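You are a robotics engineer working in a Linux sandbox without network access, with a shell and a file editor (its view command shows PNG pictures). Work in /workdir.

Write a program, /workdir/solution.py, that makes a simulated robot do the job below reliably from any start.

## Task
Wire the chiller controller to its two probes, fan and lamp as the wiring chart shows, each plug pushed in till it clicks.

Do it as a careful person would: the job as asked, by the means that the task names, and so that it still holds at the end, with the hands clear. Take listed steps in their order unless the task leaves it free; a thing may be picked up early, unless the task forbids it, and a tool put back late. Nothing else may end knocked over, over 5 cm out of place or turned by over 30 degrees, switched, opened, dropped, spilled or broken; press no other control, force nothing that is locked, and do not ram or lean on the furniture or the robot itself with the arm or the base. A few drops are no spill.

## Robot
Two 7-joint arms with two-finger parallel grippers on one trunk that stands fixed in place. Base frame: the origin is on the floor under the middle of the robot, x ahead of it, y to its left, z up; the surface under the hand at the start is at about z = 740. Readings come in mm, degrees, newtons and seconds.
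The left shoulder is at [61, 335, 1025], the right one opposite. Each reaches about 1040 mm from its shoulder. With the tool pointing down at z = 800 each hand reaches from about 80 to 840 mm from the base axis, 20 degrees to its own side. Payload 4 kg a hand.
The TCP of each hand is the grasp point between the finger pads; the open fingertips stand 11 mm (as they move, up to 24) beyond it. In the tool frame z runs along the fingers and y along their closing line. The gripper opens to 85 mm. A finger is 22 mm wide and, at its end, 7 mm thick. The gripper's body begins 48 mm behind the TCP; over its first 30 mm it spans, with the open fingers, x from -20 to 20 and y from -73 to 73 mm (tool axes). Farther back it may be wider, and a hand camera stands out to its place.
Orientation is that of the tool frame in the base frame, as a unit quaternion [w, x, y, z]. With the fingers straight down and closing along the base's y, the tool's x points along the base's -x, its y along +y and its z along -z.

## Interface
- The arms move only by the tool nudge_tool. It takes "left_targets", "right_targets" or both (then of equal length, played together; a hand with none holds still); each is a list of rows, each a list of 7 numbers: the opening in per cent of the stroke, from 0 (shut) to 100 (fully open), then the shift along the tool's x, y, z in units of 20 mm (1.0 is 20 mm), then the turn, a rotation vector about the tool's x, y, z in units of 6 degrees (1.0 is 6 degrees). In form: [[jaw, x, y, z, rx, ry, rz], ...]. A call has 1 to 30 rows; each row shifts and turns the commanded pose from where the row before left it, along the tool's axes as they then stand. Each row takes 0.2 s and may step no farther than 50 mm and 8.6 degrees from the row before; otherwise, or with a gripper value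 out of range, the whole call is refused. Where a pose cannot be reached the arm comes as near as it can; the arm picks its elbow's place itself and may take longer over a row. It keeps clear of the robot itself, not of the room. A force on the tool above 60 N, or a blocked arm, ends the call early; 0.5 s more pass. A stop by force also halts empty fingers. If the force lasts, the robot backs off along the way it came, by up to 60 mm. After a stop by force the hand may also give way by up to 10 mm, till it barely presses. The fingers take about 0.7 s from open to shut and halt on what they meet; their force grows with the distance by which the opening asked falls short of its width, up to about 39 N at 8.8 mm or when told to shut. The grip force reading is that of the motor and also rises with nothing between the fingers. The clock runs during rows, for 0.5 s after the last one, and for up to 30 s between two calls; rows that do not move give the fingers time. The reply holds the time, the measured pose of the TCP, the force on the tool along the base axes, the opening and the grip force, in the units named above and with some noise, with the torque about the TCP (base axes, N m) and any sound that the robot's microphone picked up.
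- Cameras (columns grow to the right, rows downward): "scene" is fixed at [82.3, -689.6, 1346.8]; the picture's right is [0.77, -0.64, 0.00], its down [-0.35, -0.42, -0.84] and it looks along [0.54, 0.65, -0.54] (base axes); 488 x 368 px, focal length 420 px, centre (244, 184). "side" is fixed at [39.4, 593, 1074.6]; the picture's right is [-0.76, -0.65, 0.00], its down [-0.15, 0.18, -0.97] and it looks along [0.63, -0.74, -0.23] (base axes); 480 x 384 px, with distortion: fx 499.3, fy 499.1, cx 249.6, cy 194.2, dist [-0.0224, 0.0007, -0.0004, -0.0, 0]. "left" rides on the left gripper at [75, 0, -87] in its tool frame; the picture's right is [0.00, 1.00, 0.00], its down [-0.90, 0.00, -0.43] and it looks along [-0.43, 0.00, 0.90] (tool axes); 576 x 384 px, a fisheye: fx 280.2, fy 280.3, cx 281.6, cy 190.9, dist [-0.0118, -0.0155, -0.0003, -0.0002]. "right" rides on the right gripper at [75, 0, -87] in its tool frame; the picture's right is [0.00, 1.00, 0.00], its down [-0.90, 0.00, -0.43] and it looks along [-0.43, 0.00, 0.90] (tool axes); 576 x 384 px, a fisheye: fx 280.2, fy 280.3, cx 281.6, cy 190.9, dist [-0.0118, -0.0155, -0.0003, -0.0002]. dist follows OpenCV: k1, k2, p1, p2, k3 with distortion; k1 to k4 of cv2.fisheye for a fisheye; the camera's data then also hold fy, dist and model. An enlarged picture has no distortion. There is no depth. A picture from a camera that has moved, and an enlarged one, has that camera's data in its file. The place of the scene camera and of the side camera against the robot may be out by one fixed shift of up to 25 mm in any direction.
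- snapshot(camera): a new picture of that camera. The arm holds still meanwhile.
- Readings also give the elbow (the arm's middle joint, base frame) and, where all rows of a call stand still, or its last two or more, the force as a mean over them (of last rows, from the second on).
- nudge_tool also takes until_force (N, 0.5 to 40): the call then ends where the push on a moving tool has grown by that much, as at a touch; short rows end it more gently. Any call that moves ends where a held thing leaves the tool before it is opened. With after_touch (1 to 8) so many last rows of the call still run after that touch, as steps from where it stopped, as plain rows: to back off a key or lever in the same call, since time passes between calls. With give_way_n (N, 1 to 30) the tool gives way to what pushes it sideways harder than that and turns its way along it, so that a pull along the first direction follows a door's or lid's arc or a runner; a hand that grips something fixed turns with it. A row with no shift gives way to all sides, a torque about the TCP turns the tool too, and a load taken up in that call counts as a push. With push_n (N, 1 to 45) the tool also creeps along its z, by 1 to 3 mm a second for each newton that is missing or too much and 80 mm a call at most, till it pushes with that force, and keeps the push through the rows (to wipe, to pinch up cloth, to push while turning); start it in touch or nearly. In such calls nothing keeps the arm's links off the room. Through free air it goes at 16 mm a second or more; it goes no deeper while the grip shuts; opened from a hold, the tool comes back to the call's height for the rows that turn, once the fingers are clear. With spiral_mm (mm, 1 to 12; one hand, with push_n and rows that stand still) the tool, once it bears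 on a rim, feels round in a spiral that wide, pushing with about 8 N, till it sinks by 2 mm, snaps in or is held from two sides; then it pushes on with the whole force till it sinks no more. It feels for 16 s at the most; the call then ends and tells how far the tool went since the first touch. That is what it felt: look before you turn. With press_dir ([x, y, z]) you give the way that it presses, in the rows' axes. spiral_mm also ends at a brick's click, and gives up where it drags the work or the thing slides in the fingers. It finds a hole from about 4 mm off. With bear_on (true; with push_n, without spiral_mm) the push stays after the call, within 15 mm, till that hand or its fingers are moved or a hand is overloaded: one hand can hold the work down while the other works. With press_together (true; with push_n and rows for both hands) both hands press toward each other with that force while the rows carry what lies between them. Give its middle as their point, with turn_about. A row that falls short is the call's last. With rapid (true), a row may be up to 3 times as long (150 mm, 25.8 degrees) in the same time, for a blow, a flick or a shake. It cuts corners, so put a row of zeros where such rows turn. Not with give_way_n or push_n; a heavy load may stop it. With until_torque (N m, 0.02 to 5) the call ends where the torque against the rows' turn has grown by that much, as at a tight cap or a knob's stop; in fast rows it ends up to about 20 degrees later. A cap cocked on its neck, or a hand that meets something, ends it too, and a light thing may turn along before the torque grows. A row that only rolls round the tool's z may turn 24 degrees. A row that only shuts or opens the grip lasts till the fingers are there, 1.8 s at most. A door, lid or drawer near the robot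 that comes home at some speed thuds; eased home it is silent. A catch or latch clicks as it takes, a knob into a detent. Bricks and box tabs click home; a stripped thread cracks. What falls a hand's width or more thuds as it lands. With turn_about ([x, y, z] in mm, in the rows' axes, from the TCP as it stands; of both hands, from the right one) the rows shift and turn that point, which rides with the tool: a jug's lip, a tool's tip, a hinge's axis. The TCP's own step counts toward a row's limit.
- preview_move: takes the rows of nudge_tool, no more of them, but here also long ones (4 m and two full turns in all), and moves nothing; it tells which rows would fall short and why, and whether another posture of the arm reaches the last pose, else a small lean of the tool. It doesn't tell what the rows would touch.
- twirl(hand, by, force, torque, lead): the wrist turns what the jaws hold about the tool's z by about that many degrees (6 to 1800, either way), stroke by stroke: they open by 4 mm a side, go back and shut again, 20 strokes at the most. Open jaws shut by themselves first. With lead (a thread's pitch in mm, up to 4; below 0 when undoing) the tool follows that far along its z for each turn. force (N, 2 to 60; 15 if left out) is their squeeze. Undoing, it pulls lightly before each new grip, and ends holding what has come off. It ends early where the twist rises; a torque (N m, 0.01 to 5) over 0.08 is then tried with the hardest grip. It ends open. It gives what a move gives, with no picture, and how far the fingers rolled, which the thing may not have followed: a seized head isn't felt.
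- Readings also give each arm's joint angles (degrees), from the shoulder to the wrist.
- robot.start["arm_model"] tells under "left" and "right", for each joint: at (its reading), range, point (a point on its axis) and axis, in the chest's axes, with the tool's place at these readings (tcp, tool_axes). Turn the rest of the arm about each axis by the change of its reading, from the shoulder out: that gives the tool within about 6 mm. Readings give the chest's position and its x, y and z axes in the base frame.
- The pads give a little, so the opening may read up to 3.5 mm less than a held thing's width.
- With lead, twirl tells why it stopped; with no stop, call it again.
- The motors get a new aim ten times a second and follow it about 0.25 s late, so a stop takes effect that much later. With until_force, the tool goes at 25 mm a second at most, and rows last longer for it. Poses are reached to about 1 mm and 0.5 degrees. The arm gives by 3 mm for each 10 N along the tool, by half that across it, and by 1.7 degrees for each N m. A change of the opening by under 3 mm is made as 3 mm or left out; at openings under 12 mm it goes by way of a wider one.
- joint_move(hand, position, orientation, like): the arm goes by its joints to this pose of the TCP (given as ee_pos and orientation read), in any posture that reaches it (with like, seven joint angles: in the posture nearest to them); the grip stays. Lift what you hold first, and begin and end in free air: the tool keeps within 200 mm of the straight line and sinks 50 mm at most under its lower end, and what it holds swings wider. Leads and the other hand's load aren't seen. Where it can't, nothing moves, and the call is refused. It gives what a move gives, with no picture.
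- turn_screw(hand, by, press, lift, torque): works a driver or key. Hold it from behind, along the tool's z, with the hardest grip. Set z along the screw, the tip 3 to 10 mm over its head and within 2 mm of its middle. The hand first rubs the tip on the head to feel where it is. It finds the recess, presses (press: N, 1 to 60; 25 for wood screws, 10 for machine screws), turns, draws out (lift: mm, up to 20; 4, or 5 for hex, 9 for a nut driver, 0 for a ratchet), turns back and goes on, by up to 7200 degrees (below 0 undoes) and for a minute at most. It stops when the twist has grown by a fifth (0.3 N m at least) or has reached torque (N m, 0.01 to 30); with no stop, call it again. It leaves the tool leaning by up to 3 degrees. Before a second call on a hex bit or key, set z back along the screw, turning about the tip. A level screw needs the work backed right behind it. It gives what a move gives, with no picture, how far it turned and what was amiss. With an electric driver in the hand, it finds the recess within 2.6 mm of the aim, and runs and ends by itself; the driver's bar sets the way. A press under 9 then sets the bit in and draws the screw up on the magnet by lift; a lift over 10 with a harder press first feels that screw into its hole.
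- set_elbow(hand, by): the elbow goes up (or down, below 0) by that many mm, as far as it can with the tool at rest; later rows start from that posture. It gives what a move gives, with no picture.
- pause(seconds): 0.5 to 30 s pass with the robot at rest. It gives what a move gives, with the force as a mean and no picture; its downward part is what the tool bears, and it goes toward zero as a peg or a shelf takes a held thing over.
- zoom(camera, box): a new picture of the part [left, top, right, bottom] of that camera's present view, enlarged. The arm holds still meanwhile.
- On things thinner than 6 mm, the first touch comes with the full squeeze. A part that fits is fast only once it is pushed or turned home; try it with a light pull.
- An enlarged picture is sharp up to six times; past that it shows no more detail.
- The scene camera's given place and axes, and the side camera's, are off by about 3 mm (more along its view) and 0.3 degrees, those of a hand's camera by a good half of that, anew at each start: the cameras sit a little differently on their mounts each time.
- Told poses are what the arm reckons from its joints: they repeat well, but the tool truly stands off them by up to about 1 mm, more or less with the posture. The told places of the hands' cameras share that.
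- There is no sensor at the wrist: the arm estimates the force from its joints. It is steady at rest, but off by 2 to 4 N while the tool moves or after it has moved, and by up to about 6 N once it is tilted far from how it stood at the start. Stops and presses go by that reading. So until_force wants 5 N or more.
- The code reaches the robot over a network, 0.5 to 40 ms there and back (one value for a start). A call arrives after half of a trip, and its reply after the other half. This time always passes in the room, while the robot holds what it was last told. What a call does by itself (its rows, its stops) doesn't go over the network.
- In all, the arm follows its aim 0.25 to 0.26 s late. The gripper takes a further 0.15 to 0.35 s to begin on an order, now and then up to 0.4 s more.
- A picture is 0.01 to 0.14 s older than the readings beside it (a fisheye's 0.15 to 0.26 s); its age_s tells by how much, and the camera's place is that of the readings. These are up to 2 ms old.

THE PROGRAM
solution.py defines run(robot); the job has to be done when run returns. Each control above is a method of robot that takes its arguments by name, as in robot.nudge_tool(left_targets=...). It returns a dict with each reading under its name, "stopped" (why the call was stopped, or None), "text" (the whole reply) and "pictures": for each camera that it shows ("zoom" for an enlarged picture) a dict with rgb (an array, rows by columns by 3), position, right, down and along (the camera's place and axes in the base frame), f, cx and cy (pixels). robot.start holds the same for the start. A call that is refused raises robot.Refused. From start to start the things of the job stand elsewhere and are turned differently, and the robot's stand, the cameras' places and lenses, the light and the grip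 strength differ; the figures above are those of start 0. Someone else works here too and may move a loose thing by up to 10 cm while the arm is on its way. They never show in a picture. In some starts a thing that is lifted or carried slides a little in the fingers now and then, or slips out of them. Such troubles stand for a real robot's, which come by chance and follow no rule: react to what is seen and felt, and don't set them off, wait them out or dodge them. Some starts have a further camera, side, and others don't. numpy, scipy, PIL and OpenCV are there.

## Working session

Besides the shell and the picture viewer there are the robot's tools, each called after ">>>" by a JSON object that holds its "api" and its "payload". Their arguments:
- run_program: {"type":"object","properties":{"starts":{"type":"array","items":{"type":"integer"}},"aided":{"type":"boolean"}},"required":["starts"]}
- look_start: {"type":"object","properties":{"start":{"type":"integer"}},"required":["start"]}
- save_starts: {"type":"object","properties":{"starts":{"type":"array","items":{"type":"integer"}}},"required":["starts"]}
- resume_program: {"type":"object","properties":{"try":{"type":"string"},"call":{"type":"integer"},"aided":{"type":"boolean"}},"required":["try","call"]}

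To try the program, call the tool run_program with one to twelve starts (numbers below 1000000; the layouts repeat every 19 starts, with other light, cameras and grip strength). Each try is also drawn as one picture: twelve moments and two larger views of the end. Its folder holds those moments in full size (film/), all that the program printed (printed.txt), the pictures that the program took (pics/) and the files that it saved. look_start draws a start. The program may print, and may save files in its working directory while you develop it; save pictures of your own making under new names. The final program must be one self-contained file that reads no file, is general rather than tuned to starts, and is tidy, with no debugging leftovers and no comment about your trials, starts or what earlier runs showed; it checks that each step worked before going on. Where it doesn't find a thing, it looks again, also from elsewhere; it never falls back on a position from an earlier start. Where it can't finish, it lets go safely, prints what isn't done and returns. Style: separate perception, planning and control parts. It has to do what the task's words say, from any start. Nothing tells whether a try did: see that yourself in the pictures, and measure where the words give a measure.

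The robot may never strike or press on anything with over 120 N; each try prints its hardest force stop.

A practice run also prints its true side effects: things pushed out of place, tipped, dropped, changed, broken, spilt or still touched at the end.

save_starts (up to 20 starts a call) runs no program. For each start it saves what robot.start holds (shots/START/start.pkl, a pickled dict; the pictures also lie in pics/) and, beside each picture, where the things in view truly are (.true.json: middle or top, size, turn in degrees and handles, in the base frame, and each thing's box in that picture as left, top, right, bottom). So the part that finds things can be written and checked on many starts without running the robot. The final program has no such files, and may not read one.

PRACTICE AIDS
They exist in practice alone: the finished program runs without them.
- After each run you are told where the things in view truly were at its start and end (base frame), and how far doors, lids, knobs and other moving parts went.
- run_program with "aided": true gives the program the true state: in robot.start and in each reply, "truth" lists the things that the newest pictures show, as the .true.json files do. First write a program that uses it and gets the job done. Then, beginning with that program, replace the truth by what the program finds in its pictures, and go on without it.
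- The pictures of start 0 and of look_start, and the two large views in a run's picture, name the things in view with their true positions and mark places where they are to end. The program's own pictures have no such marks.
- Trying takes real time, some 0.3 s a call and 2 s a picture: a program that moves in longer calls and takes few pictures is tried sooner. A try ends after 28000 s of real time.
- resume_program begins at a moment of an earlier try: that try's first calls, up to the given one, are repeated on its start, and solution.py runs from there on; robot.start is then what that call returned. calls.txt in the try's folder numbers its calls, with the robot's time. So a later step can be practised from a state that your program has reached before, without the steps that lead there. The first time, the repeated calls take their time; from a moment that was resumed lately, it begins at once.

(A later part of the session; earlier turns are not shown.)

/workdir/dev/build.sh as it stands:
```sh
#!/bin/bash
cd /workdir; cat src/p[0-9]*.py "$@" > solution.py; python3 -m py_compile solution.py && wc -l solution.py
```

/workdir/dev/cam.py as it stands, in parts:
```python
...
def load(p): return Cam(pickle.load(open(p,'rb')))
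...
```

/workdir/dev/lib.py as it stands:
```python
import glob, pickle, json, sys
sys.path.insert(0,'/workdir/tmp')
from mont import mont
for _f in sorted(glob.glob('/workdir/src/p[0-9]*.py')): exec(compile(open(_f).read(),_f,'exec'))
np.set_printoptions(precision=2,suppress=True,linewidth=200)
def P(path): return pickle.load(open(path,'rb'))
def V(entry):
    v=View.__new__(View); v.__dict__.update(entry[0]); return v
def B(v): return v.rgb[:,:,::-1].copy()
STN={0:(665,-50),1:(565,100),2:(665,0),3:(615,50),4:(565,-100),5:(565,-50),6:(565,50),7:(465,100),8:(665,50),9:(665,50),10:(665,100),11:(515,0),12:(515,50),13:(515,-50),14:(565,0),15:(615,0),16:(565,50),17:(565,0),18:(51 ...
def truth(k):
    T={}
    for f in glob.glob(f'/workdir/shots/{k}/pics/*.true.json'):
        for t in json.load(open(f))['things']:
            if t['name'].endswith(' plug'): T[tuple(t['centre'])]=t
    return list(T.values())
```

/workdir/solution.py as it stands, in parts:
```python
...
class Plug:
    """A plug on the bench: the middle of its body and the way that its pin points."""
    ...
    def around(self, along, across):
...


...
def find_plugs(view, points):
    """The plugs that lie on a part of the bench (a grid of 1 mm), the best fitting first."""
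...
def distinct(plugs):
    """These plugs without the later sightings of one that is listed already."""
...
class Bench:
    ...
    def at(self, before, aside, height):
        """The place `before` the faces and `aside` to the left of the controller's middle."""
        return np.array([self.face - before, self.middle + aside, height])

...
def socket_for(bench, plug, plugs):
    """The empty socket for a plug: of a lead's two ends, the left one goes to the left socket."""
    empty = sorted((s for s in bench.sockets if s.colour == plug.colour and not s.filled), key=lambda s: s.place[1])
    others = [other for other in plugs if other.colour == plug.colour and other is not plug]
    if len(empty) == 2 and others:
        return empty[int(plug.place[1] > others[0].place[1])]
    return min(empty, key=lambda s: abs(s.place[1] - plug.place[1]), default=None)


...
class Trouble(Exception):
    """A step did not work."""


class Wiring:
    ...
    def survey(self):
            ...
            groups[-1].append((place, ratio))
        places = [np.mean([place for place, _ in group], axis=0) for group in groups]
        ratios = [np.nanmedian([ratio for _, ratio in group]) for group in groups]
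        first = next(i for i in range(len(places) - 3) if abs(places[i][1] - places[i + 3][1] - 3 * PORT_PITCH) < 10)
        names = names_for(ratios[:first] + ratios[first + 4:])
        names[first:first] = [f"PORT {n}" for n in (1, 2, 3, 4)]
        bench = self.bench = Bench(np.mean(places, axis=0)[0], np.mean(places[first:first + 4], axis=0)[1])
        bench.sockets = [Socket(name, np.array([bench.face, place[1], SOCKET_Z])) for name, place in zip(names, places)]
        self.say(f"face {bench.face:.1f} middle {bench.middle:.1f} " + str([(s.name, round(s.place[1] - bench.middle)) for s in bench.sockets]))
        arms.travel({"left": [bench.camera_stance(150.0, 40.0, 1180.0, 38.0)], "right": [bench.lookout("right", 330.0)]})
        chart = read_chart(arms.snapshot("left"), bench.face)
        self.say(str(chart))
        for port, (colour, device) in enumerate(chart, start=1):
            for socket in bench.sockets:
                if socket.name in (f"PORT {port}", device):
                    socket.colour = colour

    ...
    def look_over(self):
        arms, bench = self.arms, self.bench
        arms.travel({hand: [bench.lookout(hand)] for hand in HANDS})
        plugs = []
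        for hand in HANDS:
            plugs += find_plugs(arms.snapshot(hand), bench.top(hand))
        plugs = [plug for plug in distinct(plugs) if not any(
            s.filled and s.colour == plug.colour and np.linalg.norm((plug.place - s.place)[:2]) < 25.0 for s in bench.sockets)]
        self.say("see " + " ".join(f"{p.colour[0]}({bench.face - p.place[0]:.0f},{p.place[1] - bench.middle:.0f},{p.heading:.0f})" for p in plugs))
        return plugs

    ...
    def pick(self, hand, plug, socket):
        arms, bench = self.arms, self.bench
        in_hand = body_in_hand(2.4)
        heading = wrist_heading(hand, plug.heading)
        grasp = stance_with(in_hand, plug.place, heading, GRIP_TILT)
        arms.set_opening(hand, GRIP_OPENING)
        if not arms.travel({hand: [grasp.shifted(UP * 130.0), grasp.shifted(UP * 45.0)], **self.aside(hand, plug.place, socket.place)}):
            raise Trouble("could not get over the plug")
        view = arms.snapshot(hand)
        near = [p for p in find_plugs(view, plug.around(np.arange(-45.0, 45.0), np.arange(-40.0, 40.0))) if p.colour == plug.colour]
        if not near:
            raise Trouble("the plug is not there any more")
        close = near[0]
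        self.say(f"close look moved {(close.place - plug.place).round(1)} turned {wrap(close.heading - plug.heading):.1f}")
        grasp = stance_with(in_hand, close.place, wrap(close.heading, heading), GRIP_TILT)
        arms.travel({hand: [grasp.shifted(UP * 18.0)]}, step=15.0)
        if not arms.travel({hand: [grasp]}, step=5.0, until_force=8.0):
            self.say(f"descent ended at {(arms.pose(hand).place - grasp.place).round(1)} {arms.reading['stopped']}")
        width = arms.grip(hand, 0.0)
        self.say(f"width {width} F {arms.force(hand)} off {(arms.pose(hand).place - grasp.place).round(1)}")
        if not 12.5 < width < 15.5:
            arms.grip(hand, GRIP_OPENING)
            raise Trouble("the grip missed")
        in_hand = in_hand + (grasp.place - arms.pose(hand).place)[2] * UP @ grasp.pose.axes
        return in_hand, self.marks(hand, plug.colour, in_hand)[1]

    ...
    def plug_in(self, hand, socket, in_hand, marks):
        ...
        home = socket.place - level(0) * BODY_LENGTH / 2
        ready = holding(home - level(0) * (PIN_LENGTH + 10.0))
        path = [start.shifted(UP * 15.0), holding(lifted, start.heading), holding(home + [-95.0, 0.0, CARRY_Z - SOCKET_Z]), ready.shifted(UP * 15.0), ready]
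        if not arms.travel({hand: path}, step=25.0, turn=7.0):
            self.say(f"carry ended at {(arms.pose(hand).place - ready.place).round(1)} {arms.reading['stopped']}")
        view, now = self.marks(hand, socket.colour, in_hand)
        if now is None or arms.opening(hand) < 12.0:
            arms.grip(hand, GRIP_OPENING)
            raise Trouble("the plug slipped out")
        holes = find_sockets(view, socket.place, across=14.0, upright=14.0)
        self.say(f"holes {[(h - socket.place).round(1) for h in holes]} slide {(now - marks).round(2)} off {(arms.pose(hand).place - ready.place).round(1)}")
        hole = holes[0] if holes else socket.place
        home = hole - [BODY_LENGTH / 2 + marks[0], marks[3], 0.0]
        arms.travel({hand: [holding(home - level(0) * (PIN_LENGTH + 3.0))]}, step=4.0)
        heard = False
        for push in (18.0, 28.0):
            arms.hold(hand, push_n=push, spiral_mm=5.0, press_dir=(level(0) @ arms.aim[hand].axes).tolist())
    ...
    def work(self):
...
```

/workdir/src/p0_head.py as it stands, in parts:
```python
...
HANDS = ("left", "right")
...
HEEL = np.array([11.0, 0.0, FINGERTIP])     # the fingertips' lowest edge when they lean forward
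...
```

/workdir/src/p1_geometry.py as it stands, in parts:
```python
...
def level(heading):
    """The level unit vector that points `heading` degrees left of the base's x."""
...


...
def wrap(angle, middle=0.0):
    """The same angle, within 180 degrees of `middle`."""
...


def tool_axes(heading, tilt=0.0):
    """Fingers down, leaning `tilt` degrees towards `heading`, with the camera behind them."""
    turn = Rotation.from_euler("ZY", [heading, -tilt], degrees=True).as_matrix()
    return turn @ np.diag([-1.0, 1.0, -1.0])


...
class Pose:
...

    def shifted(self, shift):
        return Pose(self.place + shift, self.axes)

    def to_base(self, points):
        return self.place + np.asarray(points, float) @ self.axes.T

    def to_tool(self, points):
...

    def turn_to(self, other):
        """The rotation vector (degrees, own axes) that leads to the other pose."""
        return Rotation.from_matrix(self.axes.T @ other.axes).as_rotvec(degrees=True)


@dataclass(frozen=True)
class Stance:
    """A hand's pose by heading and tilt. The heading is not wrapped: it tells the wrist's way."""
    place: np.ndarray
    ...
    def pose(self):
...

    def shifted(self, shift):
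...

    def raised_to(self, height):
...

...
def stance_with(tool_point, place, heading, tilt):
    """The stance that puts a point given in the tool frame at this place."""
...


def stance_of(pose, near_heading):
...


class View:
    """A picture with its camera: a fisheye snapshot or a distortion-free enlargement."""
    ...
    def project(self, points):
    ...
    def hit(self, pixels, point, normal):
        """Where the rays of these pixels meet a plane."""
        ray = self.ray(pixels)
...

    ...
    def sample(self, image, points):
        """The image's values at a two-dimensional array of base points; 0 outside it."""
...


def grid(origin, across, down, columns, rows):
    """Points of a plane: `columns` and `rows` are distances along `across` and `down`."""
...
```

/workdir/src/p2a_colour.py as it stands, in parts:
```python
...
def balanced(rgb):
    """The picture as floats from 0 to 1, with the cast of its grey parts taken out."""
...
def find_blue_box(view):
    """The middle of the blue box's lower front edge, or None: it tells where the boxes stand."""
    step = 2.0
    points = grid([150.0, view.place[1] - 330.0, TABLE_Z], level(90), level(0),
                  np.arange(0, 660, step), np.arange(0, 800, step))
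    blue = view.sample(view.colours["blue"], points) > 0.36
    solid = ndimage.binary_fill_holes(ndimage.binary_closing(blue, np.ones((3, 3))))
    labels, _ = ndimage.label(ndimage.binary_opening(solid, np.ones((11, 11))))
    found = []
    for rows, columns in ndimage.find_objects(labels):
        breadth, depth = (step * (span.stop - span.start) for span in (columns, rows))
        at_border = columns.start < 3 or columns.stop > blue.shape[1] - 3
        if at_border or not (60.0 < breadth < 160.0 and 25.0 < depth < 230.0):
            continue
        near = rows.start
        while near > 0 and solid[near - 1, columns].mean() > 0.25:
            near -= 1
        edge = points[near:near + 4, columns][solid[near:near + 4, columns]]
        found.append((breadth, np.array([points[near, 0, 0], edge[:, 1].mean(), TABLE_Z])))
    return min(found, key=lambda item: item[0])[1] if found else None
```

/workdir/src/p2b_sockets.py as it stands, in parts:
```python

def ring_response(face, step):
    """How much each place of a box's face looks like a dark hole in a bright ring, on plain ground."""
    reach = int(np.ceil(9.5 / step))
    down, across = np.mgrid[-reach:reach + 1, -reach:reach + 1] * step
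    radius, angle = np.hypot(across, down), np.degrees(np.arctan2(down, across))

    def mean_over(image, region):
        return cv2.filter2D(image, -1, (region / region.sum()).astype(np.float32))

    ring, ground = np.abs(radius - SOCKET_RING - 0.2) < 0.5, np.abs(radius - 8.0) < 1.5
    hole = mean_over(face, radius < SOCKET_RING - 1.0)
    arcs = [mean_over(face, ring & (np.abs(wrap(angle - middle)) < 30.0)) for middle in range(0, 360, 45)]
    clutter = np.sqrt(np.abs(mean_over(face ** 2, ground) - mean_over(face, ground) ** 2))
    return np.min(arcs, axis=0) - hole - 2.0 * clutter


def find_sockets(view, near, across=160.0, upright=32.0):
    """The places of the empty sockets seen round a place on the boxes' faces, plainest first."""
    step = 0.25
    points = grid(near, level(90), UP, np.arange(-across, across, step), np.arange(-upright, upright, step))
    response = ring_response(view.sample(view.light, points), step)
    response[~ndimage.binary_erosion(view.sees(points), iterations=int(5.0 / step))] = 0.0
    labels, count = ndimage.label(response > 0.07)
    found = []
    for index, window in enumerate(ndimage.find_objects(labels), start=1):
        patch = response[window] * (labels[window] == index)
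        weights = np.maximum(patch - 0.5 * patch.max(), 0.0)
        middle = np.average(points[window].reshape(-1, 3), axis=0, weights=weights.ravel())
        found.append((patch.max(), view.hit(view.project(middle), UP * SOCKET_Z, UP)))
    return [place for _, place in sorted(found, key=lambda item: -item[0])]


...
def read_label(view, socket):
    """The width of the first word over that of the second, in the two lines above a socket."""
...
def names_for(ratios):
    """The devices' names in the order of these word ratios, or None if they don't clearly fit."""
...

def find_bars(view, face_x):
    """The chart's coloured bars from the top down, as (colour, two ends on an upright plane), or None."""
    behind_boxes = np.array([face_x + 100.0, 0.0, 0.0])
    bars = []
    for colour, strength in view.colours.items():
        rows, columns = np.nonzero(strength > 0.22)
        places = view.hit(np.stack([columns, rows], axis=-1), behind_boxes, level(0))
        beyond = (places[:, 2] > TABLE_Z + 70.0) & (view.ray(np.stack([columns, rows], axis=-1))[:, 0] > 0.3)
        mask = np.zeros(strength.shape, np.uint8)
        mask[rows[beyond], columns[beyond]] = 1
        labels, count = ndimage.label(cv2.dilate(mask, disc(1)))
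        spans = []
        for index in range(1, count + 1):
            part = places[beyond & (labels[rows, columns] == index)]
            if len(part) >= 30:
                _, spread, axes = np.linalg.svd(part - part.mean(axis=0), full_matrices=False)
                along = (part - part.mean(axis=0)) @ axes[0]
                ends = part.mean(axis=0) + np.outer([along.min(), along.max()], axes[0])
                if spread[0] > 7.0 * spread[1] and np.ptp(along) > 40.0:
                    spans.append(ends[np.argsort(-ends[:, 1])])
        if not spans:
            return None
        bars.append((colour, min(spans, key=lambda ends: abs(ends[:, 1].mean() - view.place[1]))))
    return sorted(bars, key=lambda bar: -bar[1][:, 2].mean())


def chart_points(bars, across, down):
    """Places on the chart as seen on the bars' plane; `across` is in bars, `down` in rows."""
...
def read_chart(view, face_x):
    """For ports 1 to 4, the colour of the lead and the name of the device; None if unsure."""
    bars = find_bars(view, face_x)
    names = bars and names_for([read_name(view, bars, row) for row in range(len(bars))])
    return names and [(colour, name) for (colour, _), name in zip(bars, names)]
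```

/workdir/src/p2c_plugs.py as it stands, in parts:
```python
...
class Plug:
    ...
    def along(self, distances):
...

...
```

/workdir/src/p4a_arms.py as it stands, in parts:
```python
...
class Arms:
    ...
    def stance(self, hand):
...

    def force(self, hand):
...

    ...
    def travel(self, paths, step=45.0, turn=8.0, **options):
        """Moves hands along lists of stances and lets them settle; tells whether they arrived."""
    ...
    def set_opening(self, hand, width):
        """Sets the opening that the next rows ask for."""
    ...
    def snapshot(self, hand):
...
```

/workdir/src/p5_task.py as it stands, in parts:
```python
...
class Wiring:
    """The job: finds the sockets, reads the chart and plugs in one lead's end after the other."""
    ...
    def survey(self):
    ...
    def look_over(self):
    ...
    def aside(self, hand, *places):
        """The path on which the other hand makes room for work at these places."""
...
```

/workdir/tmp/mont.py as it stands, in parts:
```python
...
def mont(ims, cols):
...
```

```bash
cd /workdir && ls runs/009_start0/pics | grep png | head -40 | tr '\n' ' '; cat >> dev/lib.py <<'E'
def L(run, n):
    f=glob.glob(f'/workdir/runs/{run}/pics/{n:03d}_*.png')[0]
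    d=json.load(open(f[:-3]+'json')); d['rgb']=cv2.imread(f)[:,:,::-1].copy(); return View(d)
def show(run, ns, cols=3, scale=1.0, out='tmp/v.png'):
    ims=[]
    for n in ns:
        im=cv2.resize(B(L(run,n)),None,fx=scale,fy=scale,interpolation=cv2.INTER_AREA); cv2.putText(im,str(n),(4,20),0,0.7,(0,255,255),2); ims.append(im)
    cv2.imwrite('/workdir/'+out,mont(ims,cols))
E
cat runs/009_start0/pics/004_zoom.json | head -c 600
```

```text
000_left.png 000_right.png 000_scene.png 000_side.png 005_zoom.png 006_zoom.png 007_zoom.png 008_zoom.png 010_left.png 013_left.png 014_right.png 016_left.png 020_left.png 023_left.png 024_right.png 027_left.png 031_zoom.png 034_zoom.png 041_zoom.png 045_left.png 046_right.png 048_right.png 052_right.png 055_left.png 056_right.png 059_right.png 063_zoom.png 066_zoom.png 073_zoom.png 077_left.png 078_right.png 080_left.png 085_zoom.png 088_zoom.png 095_left.png 101_left.png 102_right.png 106_left.png 107_right.png 112_left.png cat: runs/009_start0/pics/004_zoom.json: No such file or directory
```

```bash
cd /workdir && python3 -c "
exec(open('dev/lib.py').read())
show('009_start0',[66,73,88,48,52,95],3,0.8)"
```

```text
(no output)
```

View /workdir/tmp/v.png

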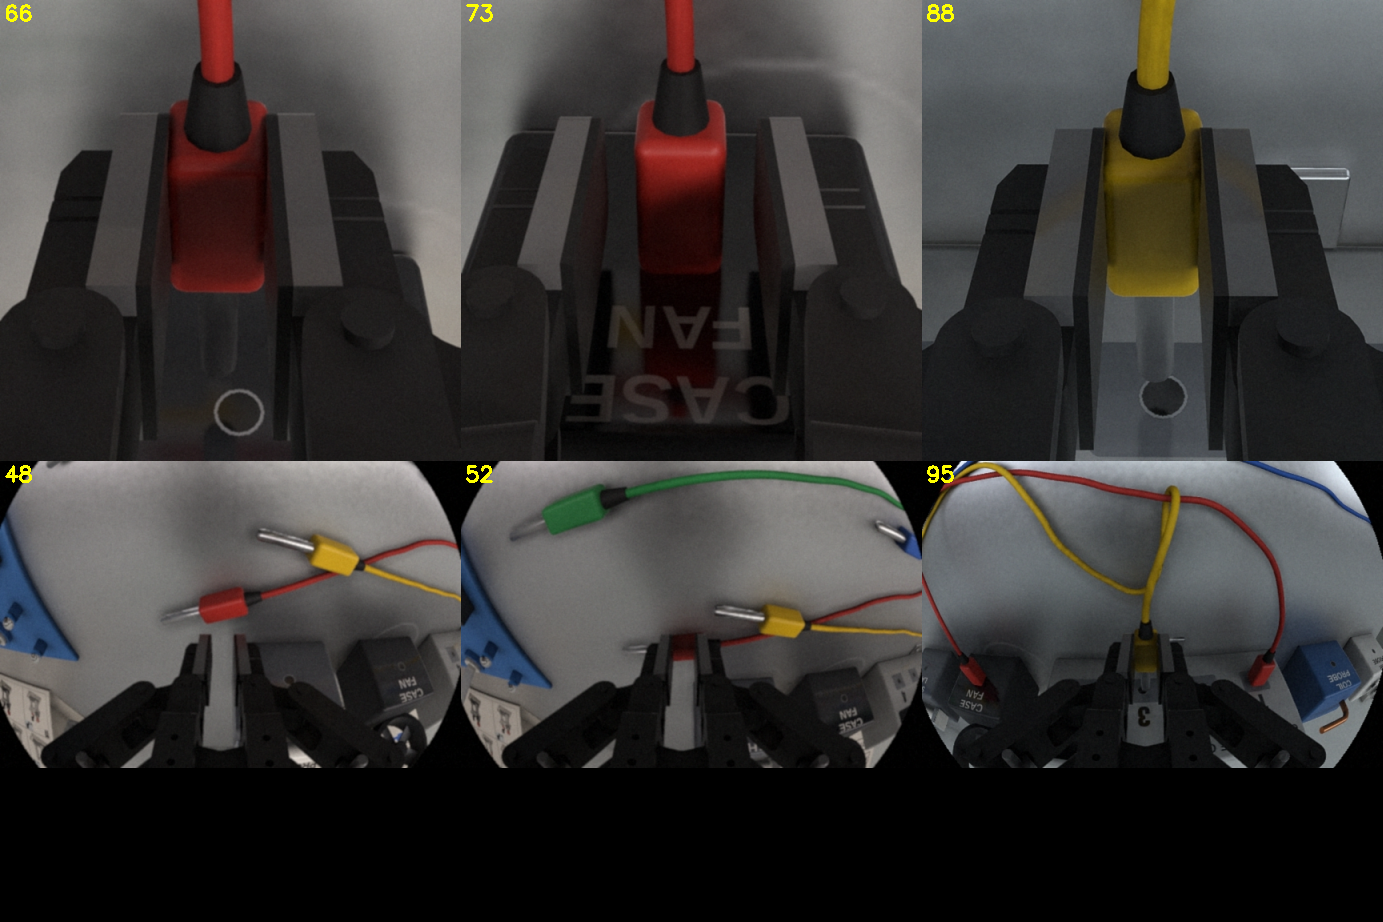

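```bash
cd /workdir
cat > tmp/e2.py <<'E'


def run(robot):
    w = Wiring(robot); w.survey(); arms, bench = w.arms, w.bench
    def extra(): return [l for l in arms.reading['text'].split('\n') if not l.startswith(('left_', 'right_', 'chest', 't:'))]
    plugs = w.look_over()
    h = 'left'
    for plug in sorted([p for p in plugs if bench.face - p.place[0] < 60], key=lambda p: -p.place[0]):
        h = HANDS[int(plug.place[1] < bench.middle)]
        heel = plug.along(-2.0) + [2.0, 0, 7.0]
        heel[0] = min(heel[0], bench.face - 24)
        down = stance_with(HEEL, heel, 0.0, 14.0)
        arms.set_opening(h, 12.0)
        arms.travel({h: [down.shifted([-30, 0, 120]), down.shifted([-2, 0, 8])], **w.aside(h, heel)})
        arms.snapshot(h)
        arms.travel({h: [down.shifted([0, 0, -4])]}, step=4.0, until_force=6.0)
        print('touch', arms.pose(h).to_base(HEEL).round(1), arms.force(h), extra())
        s = arms.stance(h)
        arms.travel({h: [s, s, s.shifted([-50, 0, 0])]}, step=5.0, push_n=7.0)
        print('dragged', arms.pose(h).to_base(HEEL).round(1), arms.force(h), extra())
        arms.snapshot(h)
        arms.travel({h: [arms.stance(h).shifted([0, 0, 120])]})
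        print('dev', arms.pose(h).place - arms.aim[h].place)
        arms.aim[h] = arms.pose(h)
        w.look_over()
    h = 'left'
    s = arms.stance(h)
    far = Stance(s.place, -80.0, 0.0)
    arms.travel({h: [far]}); print('unreach', stance_of(arms.pose(h), 0), extra(), arms.reading['left_joint angles'])
    arms.travel({h: [s]}); print('back', stance_of(arms.pose(h), 0), s, extra())
E
dev/build.sh tmp/e2.py
```

```text
916 solution.py
```

>>> {"api": "run_program", "payload": {"starts": [8]}}

```text
start 8: the program ran to its end; ended at 37 s after 32 calls; force stops 0; side effects: none; picture: runs/012_start8/film.png
truly, at the start (base frame, mm): green lead middle [424.0, -45.0, 743.0]; green plug middle [421.0, 212.0, 747.0], turned -96.0 degrees; green plug middle [428.0, -302.0, 747.0], turned -96.0 degrees; blue lead middle [626.0, -16.0, 743.0]; blue plug middle [637.0, 241.0, 747.0], turned -109.0 degrees; blue plug middle [613.0, -273.0, 747.0], turned -87.0 degrees; red lead middle [526.0, 94.0, 743.0]; red plug middle [513.0, 351.0, 747.0], turned -92.0 degrees; red plug middle [537.0, -162.0, 747.0], turned -82.0 degrees; yellow lead middle [566.0, -2.0, 743.0]; yellow plug middle [571.0, 255.0, 747.0], turned -94.0 degrees; yellow plug middle [561.0, -259.0, 747.0], turned -88.0 degrees
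truly, at the end (base frame, mm): green lead middle [424.0, -45.0, 743.0]; green plug middle [421.0, 212.0, 747.0], turned -96.0 degrees; green plug middle [428.0, -302.0, 747.0], turned -96.0 degrees; blue lead middle [611.0, -16.0, 743.0]; blue plug middle [610.0, 240.0, 747.0], turned -140.0 degrees; blue plug middle [577.0, -270.0, 747.0], turned -87.0 degrees; red lead middle [526.0, 94.0, 743.0]; red plug middle [513.0, 351.0, 747.0], turned -92.0 degrees; red plug middle [537.0, -162.0, 747.0], turned -82.0 degrees; yellow lead middle [566.0, -2.0, 743.0]; yellow plug middle [571.0, 255.0, 747.0], turned -93.0 degrees; yellow plug middle [560.0, -259.0, 747.0], turned -82.0 degrees; valve ball middle [618.0, -470.0, 766.0], turned 90.0 degrees; valve ball middle [668.0, -470.0, 766.0], turned 90.0 degrees; valve body middle [543.0, -509.0, 768.0], turned -90.0 degrees; wiring chart middle [901.0, -46.0, 873.0], turned -96.0 degrees
solution.py:723: RuntimeWarning: All-NaN slice encountered
  ratios = [np.nanmedian([ratio for _, ratio in group]) for group in groups]
   6.6 s  face 663.7 middle 48.3 [('AIR PROBE', 290), ('COIL PROBE', 180), ('PORT 1', 71), ('PORT 2', 24), ('PORT 3', -24), ('PORT 4', -71), ('CASE FAN', -180), ('SHELF LAMP', -289)]
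   9.2 s  [('red', 'CASE FAN'), ('green', 'AIR PROBE'), ('yellow', 'SHELF LAMP'), ('blue', 'COIL PROBE')]
  11.2 s  see g(242,152,89) r(149,292,92) y(93,195,90) b(26,181,87) g(233,-341,-92) r(125,-202,-88) y(101,-299,-90) b(49,-312,-93)
touch [640.1 226.8 753.5] [0.  0.6 1.2] ["left joints allow a turn about the tool's z of: [60.0, -360.0]", "stopped in row 5 (left hand): the force on the tool changed by as much as was asked; the commanded pose now lies on the row's line, as far along as the tool got"]
dragged [594.1 226.1 751.4] [3.4 1.5 8.2] ["left joints allow a turn about the tool's z of: [60.0, -360.0]"]
dev [ 0.8  0.2 -8. ]
  21.4 s  see r(149,292,92) g(242,152,85) y(93,195,90) b(52,181,97) g(233,-342,-92) r(125,-202,-88) y(101,-299,-90) b(49,-312,-93)
touch [ 616.7 -261.4  753.9] [ 0.4 -0.6 -0.6] ["right joints allow a turn about the tool's z of: [360.0, -60.0]", "stopped in row 5 (right hand): the force on the tool changed by as much as was asked; the commanded pose now lies on the row's line, as far along as the tool got"]
dragged [ 568.5 -260.1  753.1] [ 0.3  0.  10.7] ["right joints allow a turn about the tool's z of: [360.0, -70.0]"]
dev [ 0.6 -0.2 -6.3]
  31.6 s  see g(242,152,91) r(148,291,93) y(92,195,88) b(51,180,98) g(233,-341,-91) y(101,-299,-92) r(124,-203,-88) b(83,-310,-98)
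unreach Stance(place=array([ 532. ,  277.3, 1022.3]), heading=-56.717459973428674, tilt=0.45778082717409163) ['left hand out of reach, approached as far as the arm can: row 8 (row 8: joint 6, 7 at its end (1 is at the shoulder); short by 1.0 mm and 7.0 degrees)', "left joints allow a turn about the tool's z of: [0.0, -360.0]"] [-27.4, 69.0, -115.6, 79.5, 71.8, 117.0, 175.3]
back Stance(place=array([ 532.3,  277.7, 1022.8]), heading=23.31666071237254, tilt=0.06594084815913506) Stance(place=array([ 533.74790951,  278.27332818, 1023.        ]), heading=0.0, tilt=0.0) ["left joints allow a turn about the tool's z of: [80.0, -320.0]"]
```

```bash
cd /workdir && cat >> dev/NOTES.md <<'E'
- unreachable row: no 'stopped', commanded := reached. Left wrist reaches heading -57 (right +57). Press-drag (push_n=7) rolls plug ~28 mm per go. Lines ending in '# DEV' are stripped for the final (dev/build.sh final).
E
cat > dev/build.sh <<'E'
#!/bin/bash
cd /workdir
if [ "$1" = final ]; then cat src/p[0-9]*.py | grep -v '# DEV$' > solution.py; else cat src/p[0-9]*.py "$@" > solution.py; fi
python3 -m py_compile solution.py && wc -l solution.py
E
cat > src/p0_head.py <<'E'
"""Wire the chiller controller to its probes, fan and lamp as the chart shows.

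Units are mm, degrees and newtons; places are in the robot's base frame.
The file has four parts: geometry, perception, planning and control.
"""
from collections import Counter
from dataclasses import dataclass, field, replace
from functools import cached_property
from itertools import permutations, product

import cv2
import numpy as np
from scipy import ndimage
from scipy.spatial.transform import Rotation

HANDS = ("left", "right")
SIDE = {"left": 1.0, "right": -1.0}
OTHER = {"left": "right", "right": "left"}
AHEAD, LEFT, UP = np.eye(3)

# The bench and the row of boxes on it, whose faces look at the robot.
TABLE_Z = 740.0
SOCKET_Z = TABLE_Z + 36.0
SOCKET_RING = 4.0           # radius of the bright ring round a socket
PORT_PITCH = 48.0
PORTS = ("PORT 1", "PORT 2", "PORT 3", "PORT 4")
LABEL_LINES = (29.5, 17.0)  # heights of a device's two lines of print above its socket
# A device's name is told by the width of its first word over that of its second.
WORD_RATIOS = {"AIR PROBE": 0.48, "COIL PROBE": 0.67, "SHELF LAMP": 1.16, "CASE FAN": 1.43}

# A lead. From back to front its plug has a black sleeve, a coloured body and a pin.
LEAD_LENGTH = 460.0
SLEEVE_LENGTH = 10.0
BODY_LENGTH, BODY_WIDTH, BODY_ROUNDING = 28.0, 14.0, 2.0
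PIN_LENGTH = 30.0
LYING_Z = TABLE_Z + BODY_WIDTH / 2
HUES = {"red": 2.0, "yellow": 47.0, "green": 135.0, "blue": 221.0}

# The gripper, in the tool frame.
STROKE = 85.2
FINGERTIP = 24.5            # how far the nearly shut fingertips stand beyond the TCP
HEEL = np.array([11.0, 0.0, FINGERTIP])     # their lowest edge when they lean forward
CAMERA_AT = np.array([75.0, 0.0, -87.0])
POSTURE = (-45.0, 30.0, -85.0, 90.0, 30.0, 88.0, 135.0)     # leaves a wrist room to turn both ways

# How a plug is taken: the hand leans back from the pin, so that it clears the boxes.
GRIP_TILT = 14.0
GRIP_OPENING = 24.0
LOW_GRIP, HIGH_GRIP = 2.6, 5.6      # the heel's height: near the bench, or over a lead that lies there
CARRY_Z = SOCKET_Z + 30.0
HARDEST_PUSH = 48.0
E
python3 - <<'E'
import re
s=open('src/p1_geometry.py').read()
s=s.replace('''    def shifted(self, shift):
        return Pose(self.place + shift, self.axes)

''','')
s=s.replace('''        return Rotation.from_matrix(self.axes.T @ other.axes).as_rotvec(degrees=True)
''','''        return Rotation.from_matrix(self.axes.T @ other.axes).as_rotvec(degrees=True)

    def towards(self, other, part):
        turn = Rotation.from_rotvec(part * self.turn_to(other), degrees=True).as_matrix()
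        return Pose(self.place + part * (other.place - self.place), self.axes @ turn)
''')
s=s.replace('''def tool_axes(''','''def distance(place, other):
    """The distance between places as seen from above."""
    return np.linalg.norm((np.asarray(place) - other)[..., :2], axis=-1)


def tool_axes(''')
open('src/p1_geometry.py','w').write(s)
for f in ('src/p2a_colour.py','src/p2b_sockets.py'):
    s=open(f).read().replace('level(90)','LEFT').replace('level(0)','AHEAD')
    open(f,'w').write(s)
s=open('src/p2b_sockets.py').read()
s=s.replace('''def ring_response(face, step):
    """How much each place of a box's face looks like a dark hole in a bright ring, on plain ground."""''','''def ring_response(face, step, plain):
    """How much each place of a face looks like a dark hole in a bright ring; if `plain`, on bare ground."""''')
s=s.replace("- hole - 2.0 * clutter","- hole - 2.0 * clutter * plain")
s=s.replace("def find_sockets(view, near, across=160.0, upright=32.0):","def find_sockets(view, near, across, upright, plain):")
s=s.replace("view.sample(view.light, points), step)","view.sample(view.light, points), step, plain)")
s=s.replace("labels, count = ndimage.label(response","labels, _ = ndimage.label(response")
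s=s.replace('''def find_bars(''','''def name_sockets(sightings):
    """The eight sockets' places by name, from (place, word ratio) sightings; None if they don't add up."""
    groups = []
    for place, ratio in sorted(sightings, key=lambda sighting: -sighting[0][1]):
        if not groups or groups[-1][-1][0][1] - place[1] > PORT_PITCH / 3:
            groups.append([])
        groups[-1].append((place, ratio))
    places = np.array([np.mean([place for place, _ in group], axis=0) for group in groups])
    ratios = [np.median([ratio for _, ratio in group if np.isfinite(ratio)] or [np.nan]) for group in groups]
    for first in range(len(groups) - len(PORTS) + 1):
        last = first + len(PORTS)
        if np.all(np.abs(np.diff(places[first:last, 1]) + PORT_PITCH) < 7.0):
            names = names_for(ratios[:first] + ratios[last:])
            return names and dict(zip([*names[:first], *PORTS, *names[first:]], places))
    return None


def find_bars(''')
s=s.replace('''    """For ports 1 to 4, the colour of the lead and the name of the device; None if unsure."""''','''    """The colour of the lead that belongs in each socket, by the socket's name; None if unsure."""''')
s=s.replace("    return names and [(colour, name) for (colour, _), name in zip(bars, names)]","    return names and {end: colour for port, (colour, _), device in zip(PORTS, bars, names) for end in (port, device)}")
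open('src/p2b_sockets.py','w').write(s)
E
cat > src/p2d_held.py <<'E'


@dataclass(frozen=True)
class Marks:
    """How a plug is seen from behind, against where it should be."""
    ahead: np.ndarray       # of the sleeve's end, the sleeve's base and the body's front; NaN if unseen
    aside: float            # of the body, to the left

    def slide_from(self, before):
        return float(np.nanmedian(np.abs(self.ahead - before.ahead)))


def read_marks(view, plug):
    """The marks of a plug that should lie level at this pose, or None if it is not seen there."""
    along, across = np.arange(-55.0, 35.0, 0.2), np.arange(-12.0, 12.1, 0.2)
    chroma = np.ptp(balanced(view.rgb), axis=2) * (view.colours[plug.colour] > 0.2)
    top = view.sample(chroma, plug.around(along, across) + UP * BODY_WIDTH / 2)
    profile = ndimage.uniform_filter1d(top[np.abs(across) < 3.0].mean(axis=0), 3)
    labels, _ = ndimage.label(profile > max(0.25 * np.percentile(profile, 85), 0.03))
    runs = [run for run, in ndimage.find_objects(labels) if run.stop - run.start > 8]
    pairs = [(lead, body) for lead, body in zip(runs, runs[1:])
             if 5.0 < along[body.start] - along[lead.stop] < 18.0 and np.ptp(along[body]) > 16.0]
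    if not pairs:
        return None
    lead, body = min(pairs, key=lambda pair: abs(along[pair[1].start] + BODY_LENGTH / 2))
    breadth = top[:, body.start + 35:body.start + 80].mean(axis=1)
    sides = across[breadth > 0.5 * np.percentile(breadth, 80)][[0, -1]]
    front = along[body.stop - 1] if np.ptp(along[body]) < BODY_LENGTH + 9.0 and body.stop < len(along) else np.nan
    return Marks(np.array([along[lead.stop], along[body.start], front]) - expected_marks(view, plug), sides.mean())


def expected_marks(view, plug):
    """Where the marks of a plug at this pose show on the level of its top face."""
    rounded = BODY_ROUNDING * (1.0 - np.sqrt(0.5))
    edges = ((-BODY_LENGTH / 2 - SLEEVE_LENGTH, 2.2), (-BODY_LENGTH / 2, 4.5),
             (BODY_LENGTH / 2 - rounded, BODY_WIDTH / 2 - rounded))
    points = np.array([plug.along(along) + UP * height for along, height in edges])
    return (view.hit(view.project(points), plug.place + UP * BODY_WIDTH / 2, UP) - plug.place) @ level(plug.heading)


@dataclass
class Scene:
    """What lies on the bench: the loose plugs, and the pictures in which they were found."""
    plugs: list
    views: list

    def shows(self, points, colours):
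        """Whether one of these colours is seen at each of a two-dimensional array of points."""
        nearest = np.argmin([np.abs(points[..., 1] - view.place[1]) for view in self.views], axis=0)
        seen = [np.any([view.sample(view.colours[colour], points) > 0.22 for colour in colours], axis=0)
                for view in self.views]
        return np.choose(nearest, seen)

    def mates(self, plug):
        return [other for other in self.plugs if other.colour == plug.colour and other is not plug]
E
cat > src/p3_plan.py <<'E'


# =============================================================================
# Planning
# =============================================================================

@dataclass(eq=False)
class Socket:
    name: str
    place: np.ndarray
    colour: str = ""
    filled: bool = False

    @property
    def plug(self):
        """Its plug as it stands when it is home."""
        return Plug(self.colour, self.place - AHEAD * (BODY_LENGTH / 2 + 0.5), 0.0)


@dataclass
class Bench:
    """The row of boxes: the x of their faces, the y of the controller's middle, and their sockets."""
    face: float
    middle: float
    sockets: list = field(default_factory=list)

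    def at(self, before, aside, height):
        """The place `before` the faces and `aside` to the left of the controller's middle."""
        return np.array([self.face - before, self.middle + aside, height])

    def nearer_hand(self, place):
        return "left" if place[1] > self.middle else "right"

    def viewpoint(self, before, aside, height, tilt):
        return stance_with(CAMERA_AT, self.at(before, aside, height), 0.0, tilt)

    def lookout(self, hand, outward=0.0):
        """Where a hand waits and looks down on its half of the bench."""
        return self.viewpoint(205.0 + 0.15 * outward, (230.0 + outward) * SIDE[hand], 1110.0 + 0.5 * outward, 0.0)

    def making_room(self, hand, stances):
        """Where a hand waits while the other goes through these stances."""
        reach = max((stance.place[1] - self.middle) * SIDE[hand] for stance in stances)
        return self.lookout(hand, float(np.clip(reach + 110.0, 0.0, 400.0)))

    def half(self, hand):
        """A grid over the part of the bench that is seen from a hand's lookout."""
        return grid(self.at(0.0, 0.0, LYING_Z), LEFT * SIDE[hand], -AHEAD,
                    np.arange(-70.0, 470.0), np.arange(2.0, 300.0))

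    def blocks(self):
        """Lowest and highest corners of blocks round the boxes and the plugs that are in them."""
        blocks = [(self.at(0.0, -105.0, TABLE_Z), self.at(-150.0, 105.0, TABLE_Z + 96.0)),
                  (self.at(24.0, -13.0, TABLE_Z), self.at(0.0, 13.0, TABLE_Z + 5.0))]
        for socket in self.sockets:
            if socket.name not in PORTS:
                blocks.append((socket.place + [0.0, -39.0, -36.0], socket.place + [80.0, 39.0, 35.0]))
                blocks.append((socket.place + [15.0, -39.0, 0.0], socket.place + [80.0, 39.0, 111.0]))
            if socket.filled:
                blocks.append((socket.place + [-50.0, -7.0, -7.0], socket.place + [0.0, 7.0, 7.0]))
        return np.array(blocks).transpose(1, 0, 2)

    def clears(self, stance, opening):
        """Whether the hand keeps off the blocks in this stance."""
        low, high = self.blocks()
        points = stance.pose.to_base(hand_outline(opening))[:, None]
        return np.linalg.norm(np.maximum(np.maximum(low - points, points - high), 0.0), axis=-1).min() > 3.0


def hand_outline(opening):
    """Points on the outside of the gripper and its camera, in the tool frame."""
    half = opening / 2
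    sections = ((FINGERTIP, 11.0, half + 7.5), (-5.0, 13.0, half + 14.0), (-27.0, 20.0, half + 33.0),
                (-45.0, 20.0, half / 2 + 49.0), (-69.0, 20.0, half / 3 + 63.0), (-95.0, 40.0, 40.0))
    ring = np.array([(x, y) for x in np.linspace(-1.0, 1.0, 5) for y in np.linspace(-1.0, 1.0, 7)])
    rings = np.array([np.c_[ring * (depth, width), np.full(len(ring), z)] for z, depth, width in sections])
    shares = np.linspace(0.0, 1.0, 4)[:, None, None, None]
    camera = CAMERA_AT + np.c_[ring * (22.0, 48.0), np.full(len(ring), 6.0)]
    return np.vstack([(rings[:-1] * (1.0 - shares) + rings[1:] * shares).reshape(-1, 3), camera])


@dataclass(frozen=True)
class Grip:
    """A way to take a plug: by its body (offset 0) or elsewhere along it, with the hand facing either way."""
    hand: str
    offset: float = 0.0
    turn: float = 0.0
    height: float = LOW_GRIP

    @property
    def point(self):
        """The point of the plug's axis between the pads, in the tool frame."""
        return HEEL + np.array([BODY_LENGTH / 2, 0.0, BODY_WIDTH / 2 - self.height]) @ tool_axes(0.0, GRIP_TILT)

    @property
    def pads(self):
        """How far along the plug the pads' middle is from the body's."""
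        return self.offset - 3.0 * np.cos(np.radians(self.turn))

    def stance(self, plug):
        heading = wrap(plug.heading + self.turn, 125.0 * SIDE[self.hand])
        return stance_with(self.point, plug.along(self.offset), heading, GRIP_TILT)


@dataclass(frozen=True)
class Move:
    """What to do next with a loose plug: "connect" it, "shift" it to `goal` or "rake" it off the boxes."""
    kind: str
    plug: Plug
    socket: Socket
    grip: Grip
    goal: Plug = None

    @property
    def key(self):
        return self.kind, self.socket.name, self.grip.hand, self.grip.offset, self.grip.turn


def socket_for(bench, scene, plug):
    """The empty socket for a plug: of a lead's two ends, the left one goes to the left socket."""
    empty = sorted((s for s in bench.sockets if s.colour == plug.colour and not s.filled), key=lambda s: s.place[1])
    if len(empty) == 2 and scene.mates(plug):
        return empty[int(plug.place[1] > scene.mates(plug)[0].place[1])]
    return min(empty, key=lambda socket: distance(socket.place, plug.place), default=None)


def foreign(plug):
    return [colour for colour in HUES if colour != plug.colour]


def lead_beside(scene, plug, grip):
    """For either finger, whether a lead lies where it comes down."""
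    along = grip.pads + np.arange(-13.0, 14.0, 2.0)
    return [scene.shows(plug.around(along, side * np.arange(8.0, 22.0, 2.0)) - UP * 4.0, foreign(plug)).any()
            or scene.shows(plug.around(along, [side * 19.0, side * 21.0]), [plug.colour]).any() for side in (-1, 1)]


def is_blocked(scene, plug, grip):
    """Whether a lead lies over the plug, or another plug beside it, where the fingers are to close."""
    along = grip.pads + np.arange(-14.0, 15.0, 2.0)
    over = scene.shows(plug.around(along, [-2.0, 0.0, 2.0]) + UP * 6.0, foreign(plug)).all(axis=0).any()
    fingers = plug.around(along, [-16.0, 16.0]).reshape(-1, 1, 3)
    return over or any(distance(fingers, other.along(np.linspace(-18.0, 40.0, 15))).min() < 10.0
                       for other in scene.plugs if other is not plug)


def free_spot(bench, scene, plug, grip):
    """A pose near a plug's own in which it can be taken properly, or None."""
    hand = bench.nearer_hand(plug.place)
    anchors = [s.place for s in bench.sockets if s.colour == plug.colour and s.filled]
    start = grip.stance(plug).heading
    spots = []
    for before, aside, turn in product(np.arange(85.0, 200.0, 16.0), np.arange(-144.0, 145.0, 16.0), (0, -45, 45, -90, 90)):
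        spot = Plug(plug.colour, bench.at(before, plug.place[1] - bench.middle + aside, LYING_Z), plug.heading + turn)
        drawn_out = (spot.place - plug.place) @ level(plug.heading) * np.sign(grip.offset)
        taut = any(distance(spot.place, anchor) > max(LEAD_LENGTH - 80.0, distance(plug.place, anchor)) for anchor in anchors)
        handy = -45.0 < wrap(spot.heading) * SIDE[hand] < 125.0 and abs(grip.stance(spot).heading - start) < 100.0
        if handy and not taut and abs(spot.place[1] - bench.middle) < 300.0 and (drawn_out > 40.0 or not grip.offset):
            spots.append((distance(spot.place, plug.place) + 0.7 * abs(turn), spot))
    for _, spot in sorted(spots, key=lambda item: item[0]):
        ground = spot.around(np.arange(-26.0, 48.0, 3.0), np.arange(-21.0, 22.0, 3.0))
        if (not scene.shows(ground, foreign(plug)).any()
                and all(bench.clears(way.stance(spot), GRIP_OPENING + 12.0) for way in (grip, Grip(hand)))):
            return spot
    return None


def rake_stance(bench, plug):
    """The fingers' stance behind a plug that lies too near the boxes or, where there is no room, on top of it."""
    heading = float(np.clip(wrap(2.0 * (plug.heading + 90.0)) / 2.0, -25.0, 25.0))
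    for behind in np.arange(14.0, -7.0, -2.0):
        heel = plug.along(-3.0) + level(heading) * behind + UP * (TABLE_Z + 2.0 - LYING_Z)
        stance = stance_with(HEEL, heel, heading, 20.0)
        if bench.clears(stance, RAKE_OPENING):
            return stance
    return None


def covering(bench, scene, colour):
    """How much the arc of this lead, once it is plugged in, would lie over other leads' plugs."""
    ends = [socket.place for socket in bench.sockets if socket.colour == colour]
    share = np.linspace(0.0, 1.0, 40)[:, None]
    arc = ends[0] + (ends[1] - ends[0]) * share ** 2 * (3.0 - 2.0 * share) - AHEAD * (40.0 + 720.0 * share * (1.0 - share))
    return sum(max(0.0, 1.0 - distance(arc, plug.place).min() / 50.0) for plug in scene.plugs if plug.colour != colour)


def turn_cost(bench, scene, plug, socket):
    """Low for the plug that should go first: a begun lead is finished, then leads that cover no plugs."""
    mates = scene.mates(plug)
    if not mates:
        return 0.0
    before = bench.face - (plug.place[0] + mates[0].place[0]) / 2
    return 1.0 + 2.0 * covering(bench, scene, plug.colour) + before / 150.0 - distance(socket.place, mates[0].place) / 3000.0


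def moves_for(bench, scene, plug, socket):
    """The moves that bring a plug nearer to its socket, each with its cost."""
    near = bench.nearer_hand(plug.place)
    for hand, offset, turn in product((near, OTHER[near]), (0.0, 33.0, -24.0, -45.0), (0.0, 180.0)):
        grip = Grip(hand, offset, turn)
        beside = lead_beside(scene, plug, grip)
        grip = replace(grip, height=HIGH_GRIP if any(beside) and offset == 0.0 else LOW_GRIP)
        stance = grip.stance(plug)
        if abs(stance.heading) > 200.0 or not bench.clears(stance, GRIP_OPENING):
            continue
        cost = 1.5 * (hand != near) + abs(stance.heading) / 300.0 + 8.0 * is_blocked(scene, plug, grip)
        if offset == turn == 0.0:
            yield cost + 0.3 * sum(beside), Move("connect", plug, socket, grip)
        yield cost + 4.0 + abs(offset) / 40.0 + (1.5 if offset else 0.3) * sum(beside), Move("shift", plug, socket, grip)
    if not bench.clears(Grip(near).stance(plug), GRIP_OPENING) and rake_stance(bench, plug):
        yield -1.0, Move("rake", plug, socket, Grip(near))


def ranked_moves(bench, scene, tried):
    """All moves, the most promising first; those that were tried before fall behind."""
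    moves = []
    for plug in scene.plugs:
        socket = socket_for(bench, scene, plug)
        if socket:
            first = turn_cost(bench, scene, plug, socket)
            moves += [(first + cost + 2.0 * tried[move.key], move) for cost, move in moves_for(bench, scene, plug, socket)]
    for _, move in sorted(moves, key=lambda item: item[0]):
        if move.kind != "shift":
            yield move
        elif goal := free_spot(bench, scene, move.plug, move.grip):
            yield replace(move, goal=goal)


def approach_path(stance):
    return [stance.shifted(UP * 140.0), stance.shifted(UP * 45.0)]


def carry_path(bench, grip, plug, socket):
    """From the bench to the look before the socket. The plug is turned first, so that its lead bows outward."""
    def holding(before, y, height, heading=0.0):
        return grip.stance(Plug(plug.colour, np.array([bench.face - before, y, height]), heading))

    before, y = bench.face - plug.place[0], plug.place[1]
    swing = -70.0 * np.sin(np.radians(plug.heading))
    ready = BODY_LENGTH / 2 + PIN_LENGTH + LOOK_GAP
    return [holding(before, y, LYING_Z + 18.0, plug.heading), holding(max(before, 90.0), y, CARRY_Z, plug.heading),
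            holding(np.clip(before, 95.0, 130.0), y + swing, CARRY_Z), holding(95.0, socket.place[1], CARRY_Z),
            holding(ready, socket.place[1], SOCKET_Z + 18.0), holding(ready, socket.place[1], SOCKET_Z)]


def shift_path(grip, plug, goal):
    """From the bench to another place on it. A plug that is not held by its body is first drawn out lengthwise."""
    start = grip.stance(plug).shifted(level(plug.heading) * np.sign(grip.offset) * 40.0 + UP * 8.0)
    end = grip.stance(goal)
    return [start, start.shifted(UP * 25.0), end.shifted(UP * 33.0), end.shifted(UP * 8.0)]


def path_of(bench, move):
    """The stances that the hand goes through in a move."""
    if move.kind == "rake":
        stance = rake_stance(bench, move.plug)
        return [stance.shifted(UP * 140.0), stance, stance.shifted(-AHEAD * 60.0)]
    stance = move.grip.stance(move.plug)
    if move.kind == "shift":
        return [*approach_path(stance), stance, *shift_path(move.grip, move.plug, move.goal)]
    return [*approach_path(stance), stance, *carry_path(bench, move.grip, move.plug, move.socket),
            move.grip.stance(move.socket.plug)]
E
cat >> src/p0_head.py <<'E'
LOOK_GAP = 22.0             # between the pin and the face, at the last look
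RAKE_OPENING = 13.0
E
cat > src/p4a_arms.py <<'E'


# =============================================================================
# Control
# =============================================================================

def pose_in(reading, hand):
    w, x, y, z = reading[hand + "_orientation"]
    return Pose(np.array(reading[hand + "_ee_pos"], float), Rotation.from_quat([x, y, z, w]).as_matrix())


def rows_between(aim, poses, jaw):
    """nudge_tool's rows that lead from the commanded pose through these poses."""
    rows = []
    for pose in poses:
        rows.append([jaw, *(aim.to_tool(pose.place) / 20.0).tolist(), *(aim.turn_to(pose) / 6.0).tolist()])
        aim = pose
    return rows


def equally_long(paths):
    length = max(len(poses) for poses in paths.values())
    return {hand: poses + poses[-1:] * (length - len(poses)) for hand, poses in paths.items()}


class Arms:
    """Moves the hands and takes their pictures; keeps track of the commanded poses."""

    def __init__(self, robot):
        self.robot = robot
        self.reading = robot.start
        self.aim = {hand: self.pose(hand) for hand in HANDS}
        self.heading = dict.fromkeys(HANDS, 0.0)
        self.jaw = dict.fromkeys(HANDS, 100.0)

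    def pose(self, hand):
        return pose_in(self.reading, hand)

    def stance(self, hand):
        """The commanded stance."""
        return stance_of(self.aim[hand], self.heading[hand])

    def force(self, hand):
        return np.array(self.reading[hand + "_ft_force"], float)

    def opening(self, hand):
        return float(self.reading[hand + "_grip_width"])

    def heard_click(self):
        return any(sound in str(self.reading.get("heard")) for sound in ("snap", "click"))

    def is_at(self, hand, pose):
        now = self.pose(hand)
        return np.linalg.norm(now.place - pose.place) < 3.0 and np.linalg.norm(now.turn_to(pose)) < 1.8

    def steps(self, hand, stances, step, turn):
        """Poses from the commanded one along these stances, at most `step` mm and `turn` degrees apart."""
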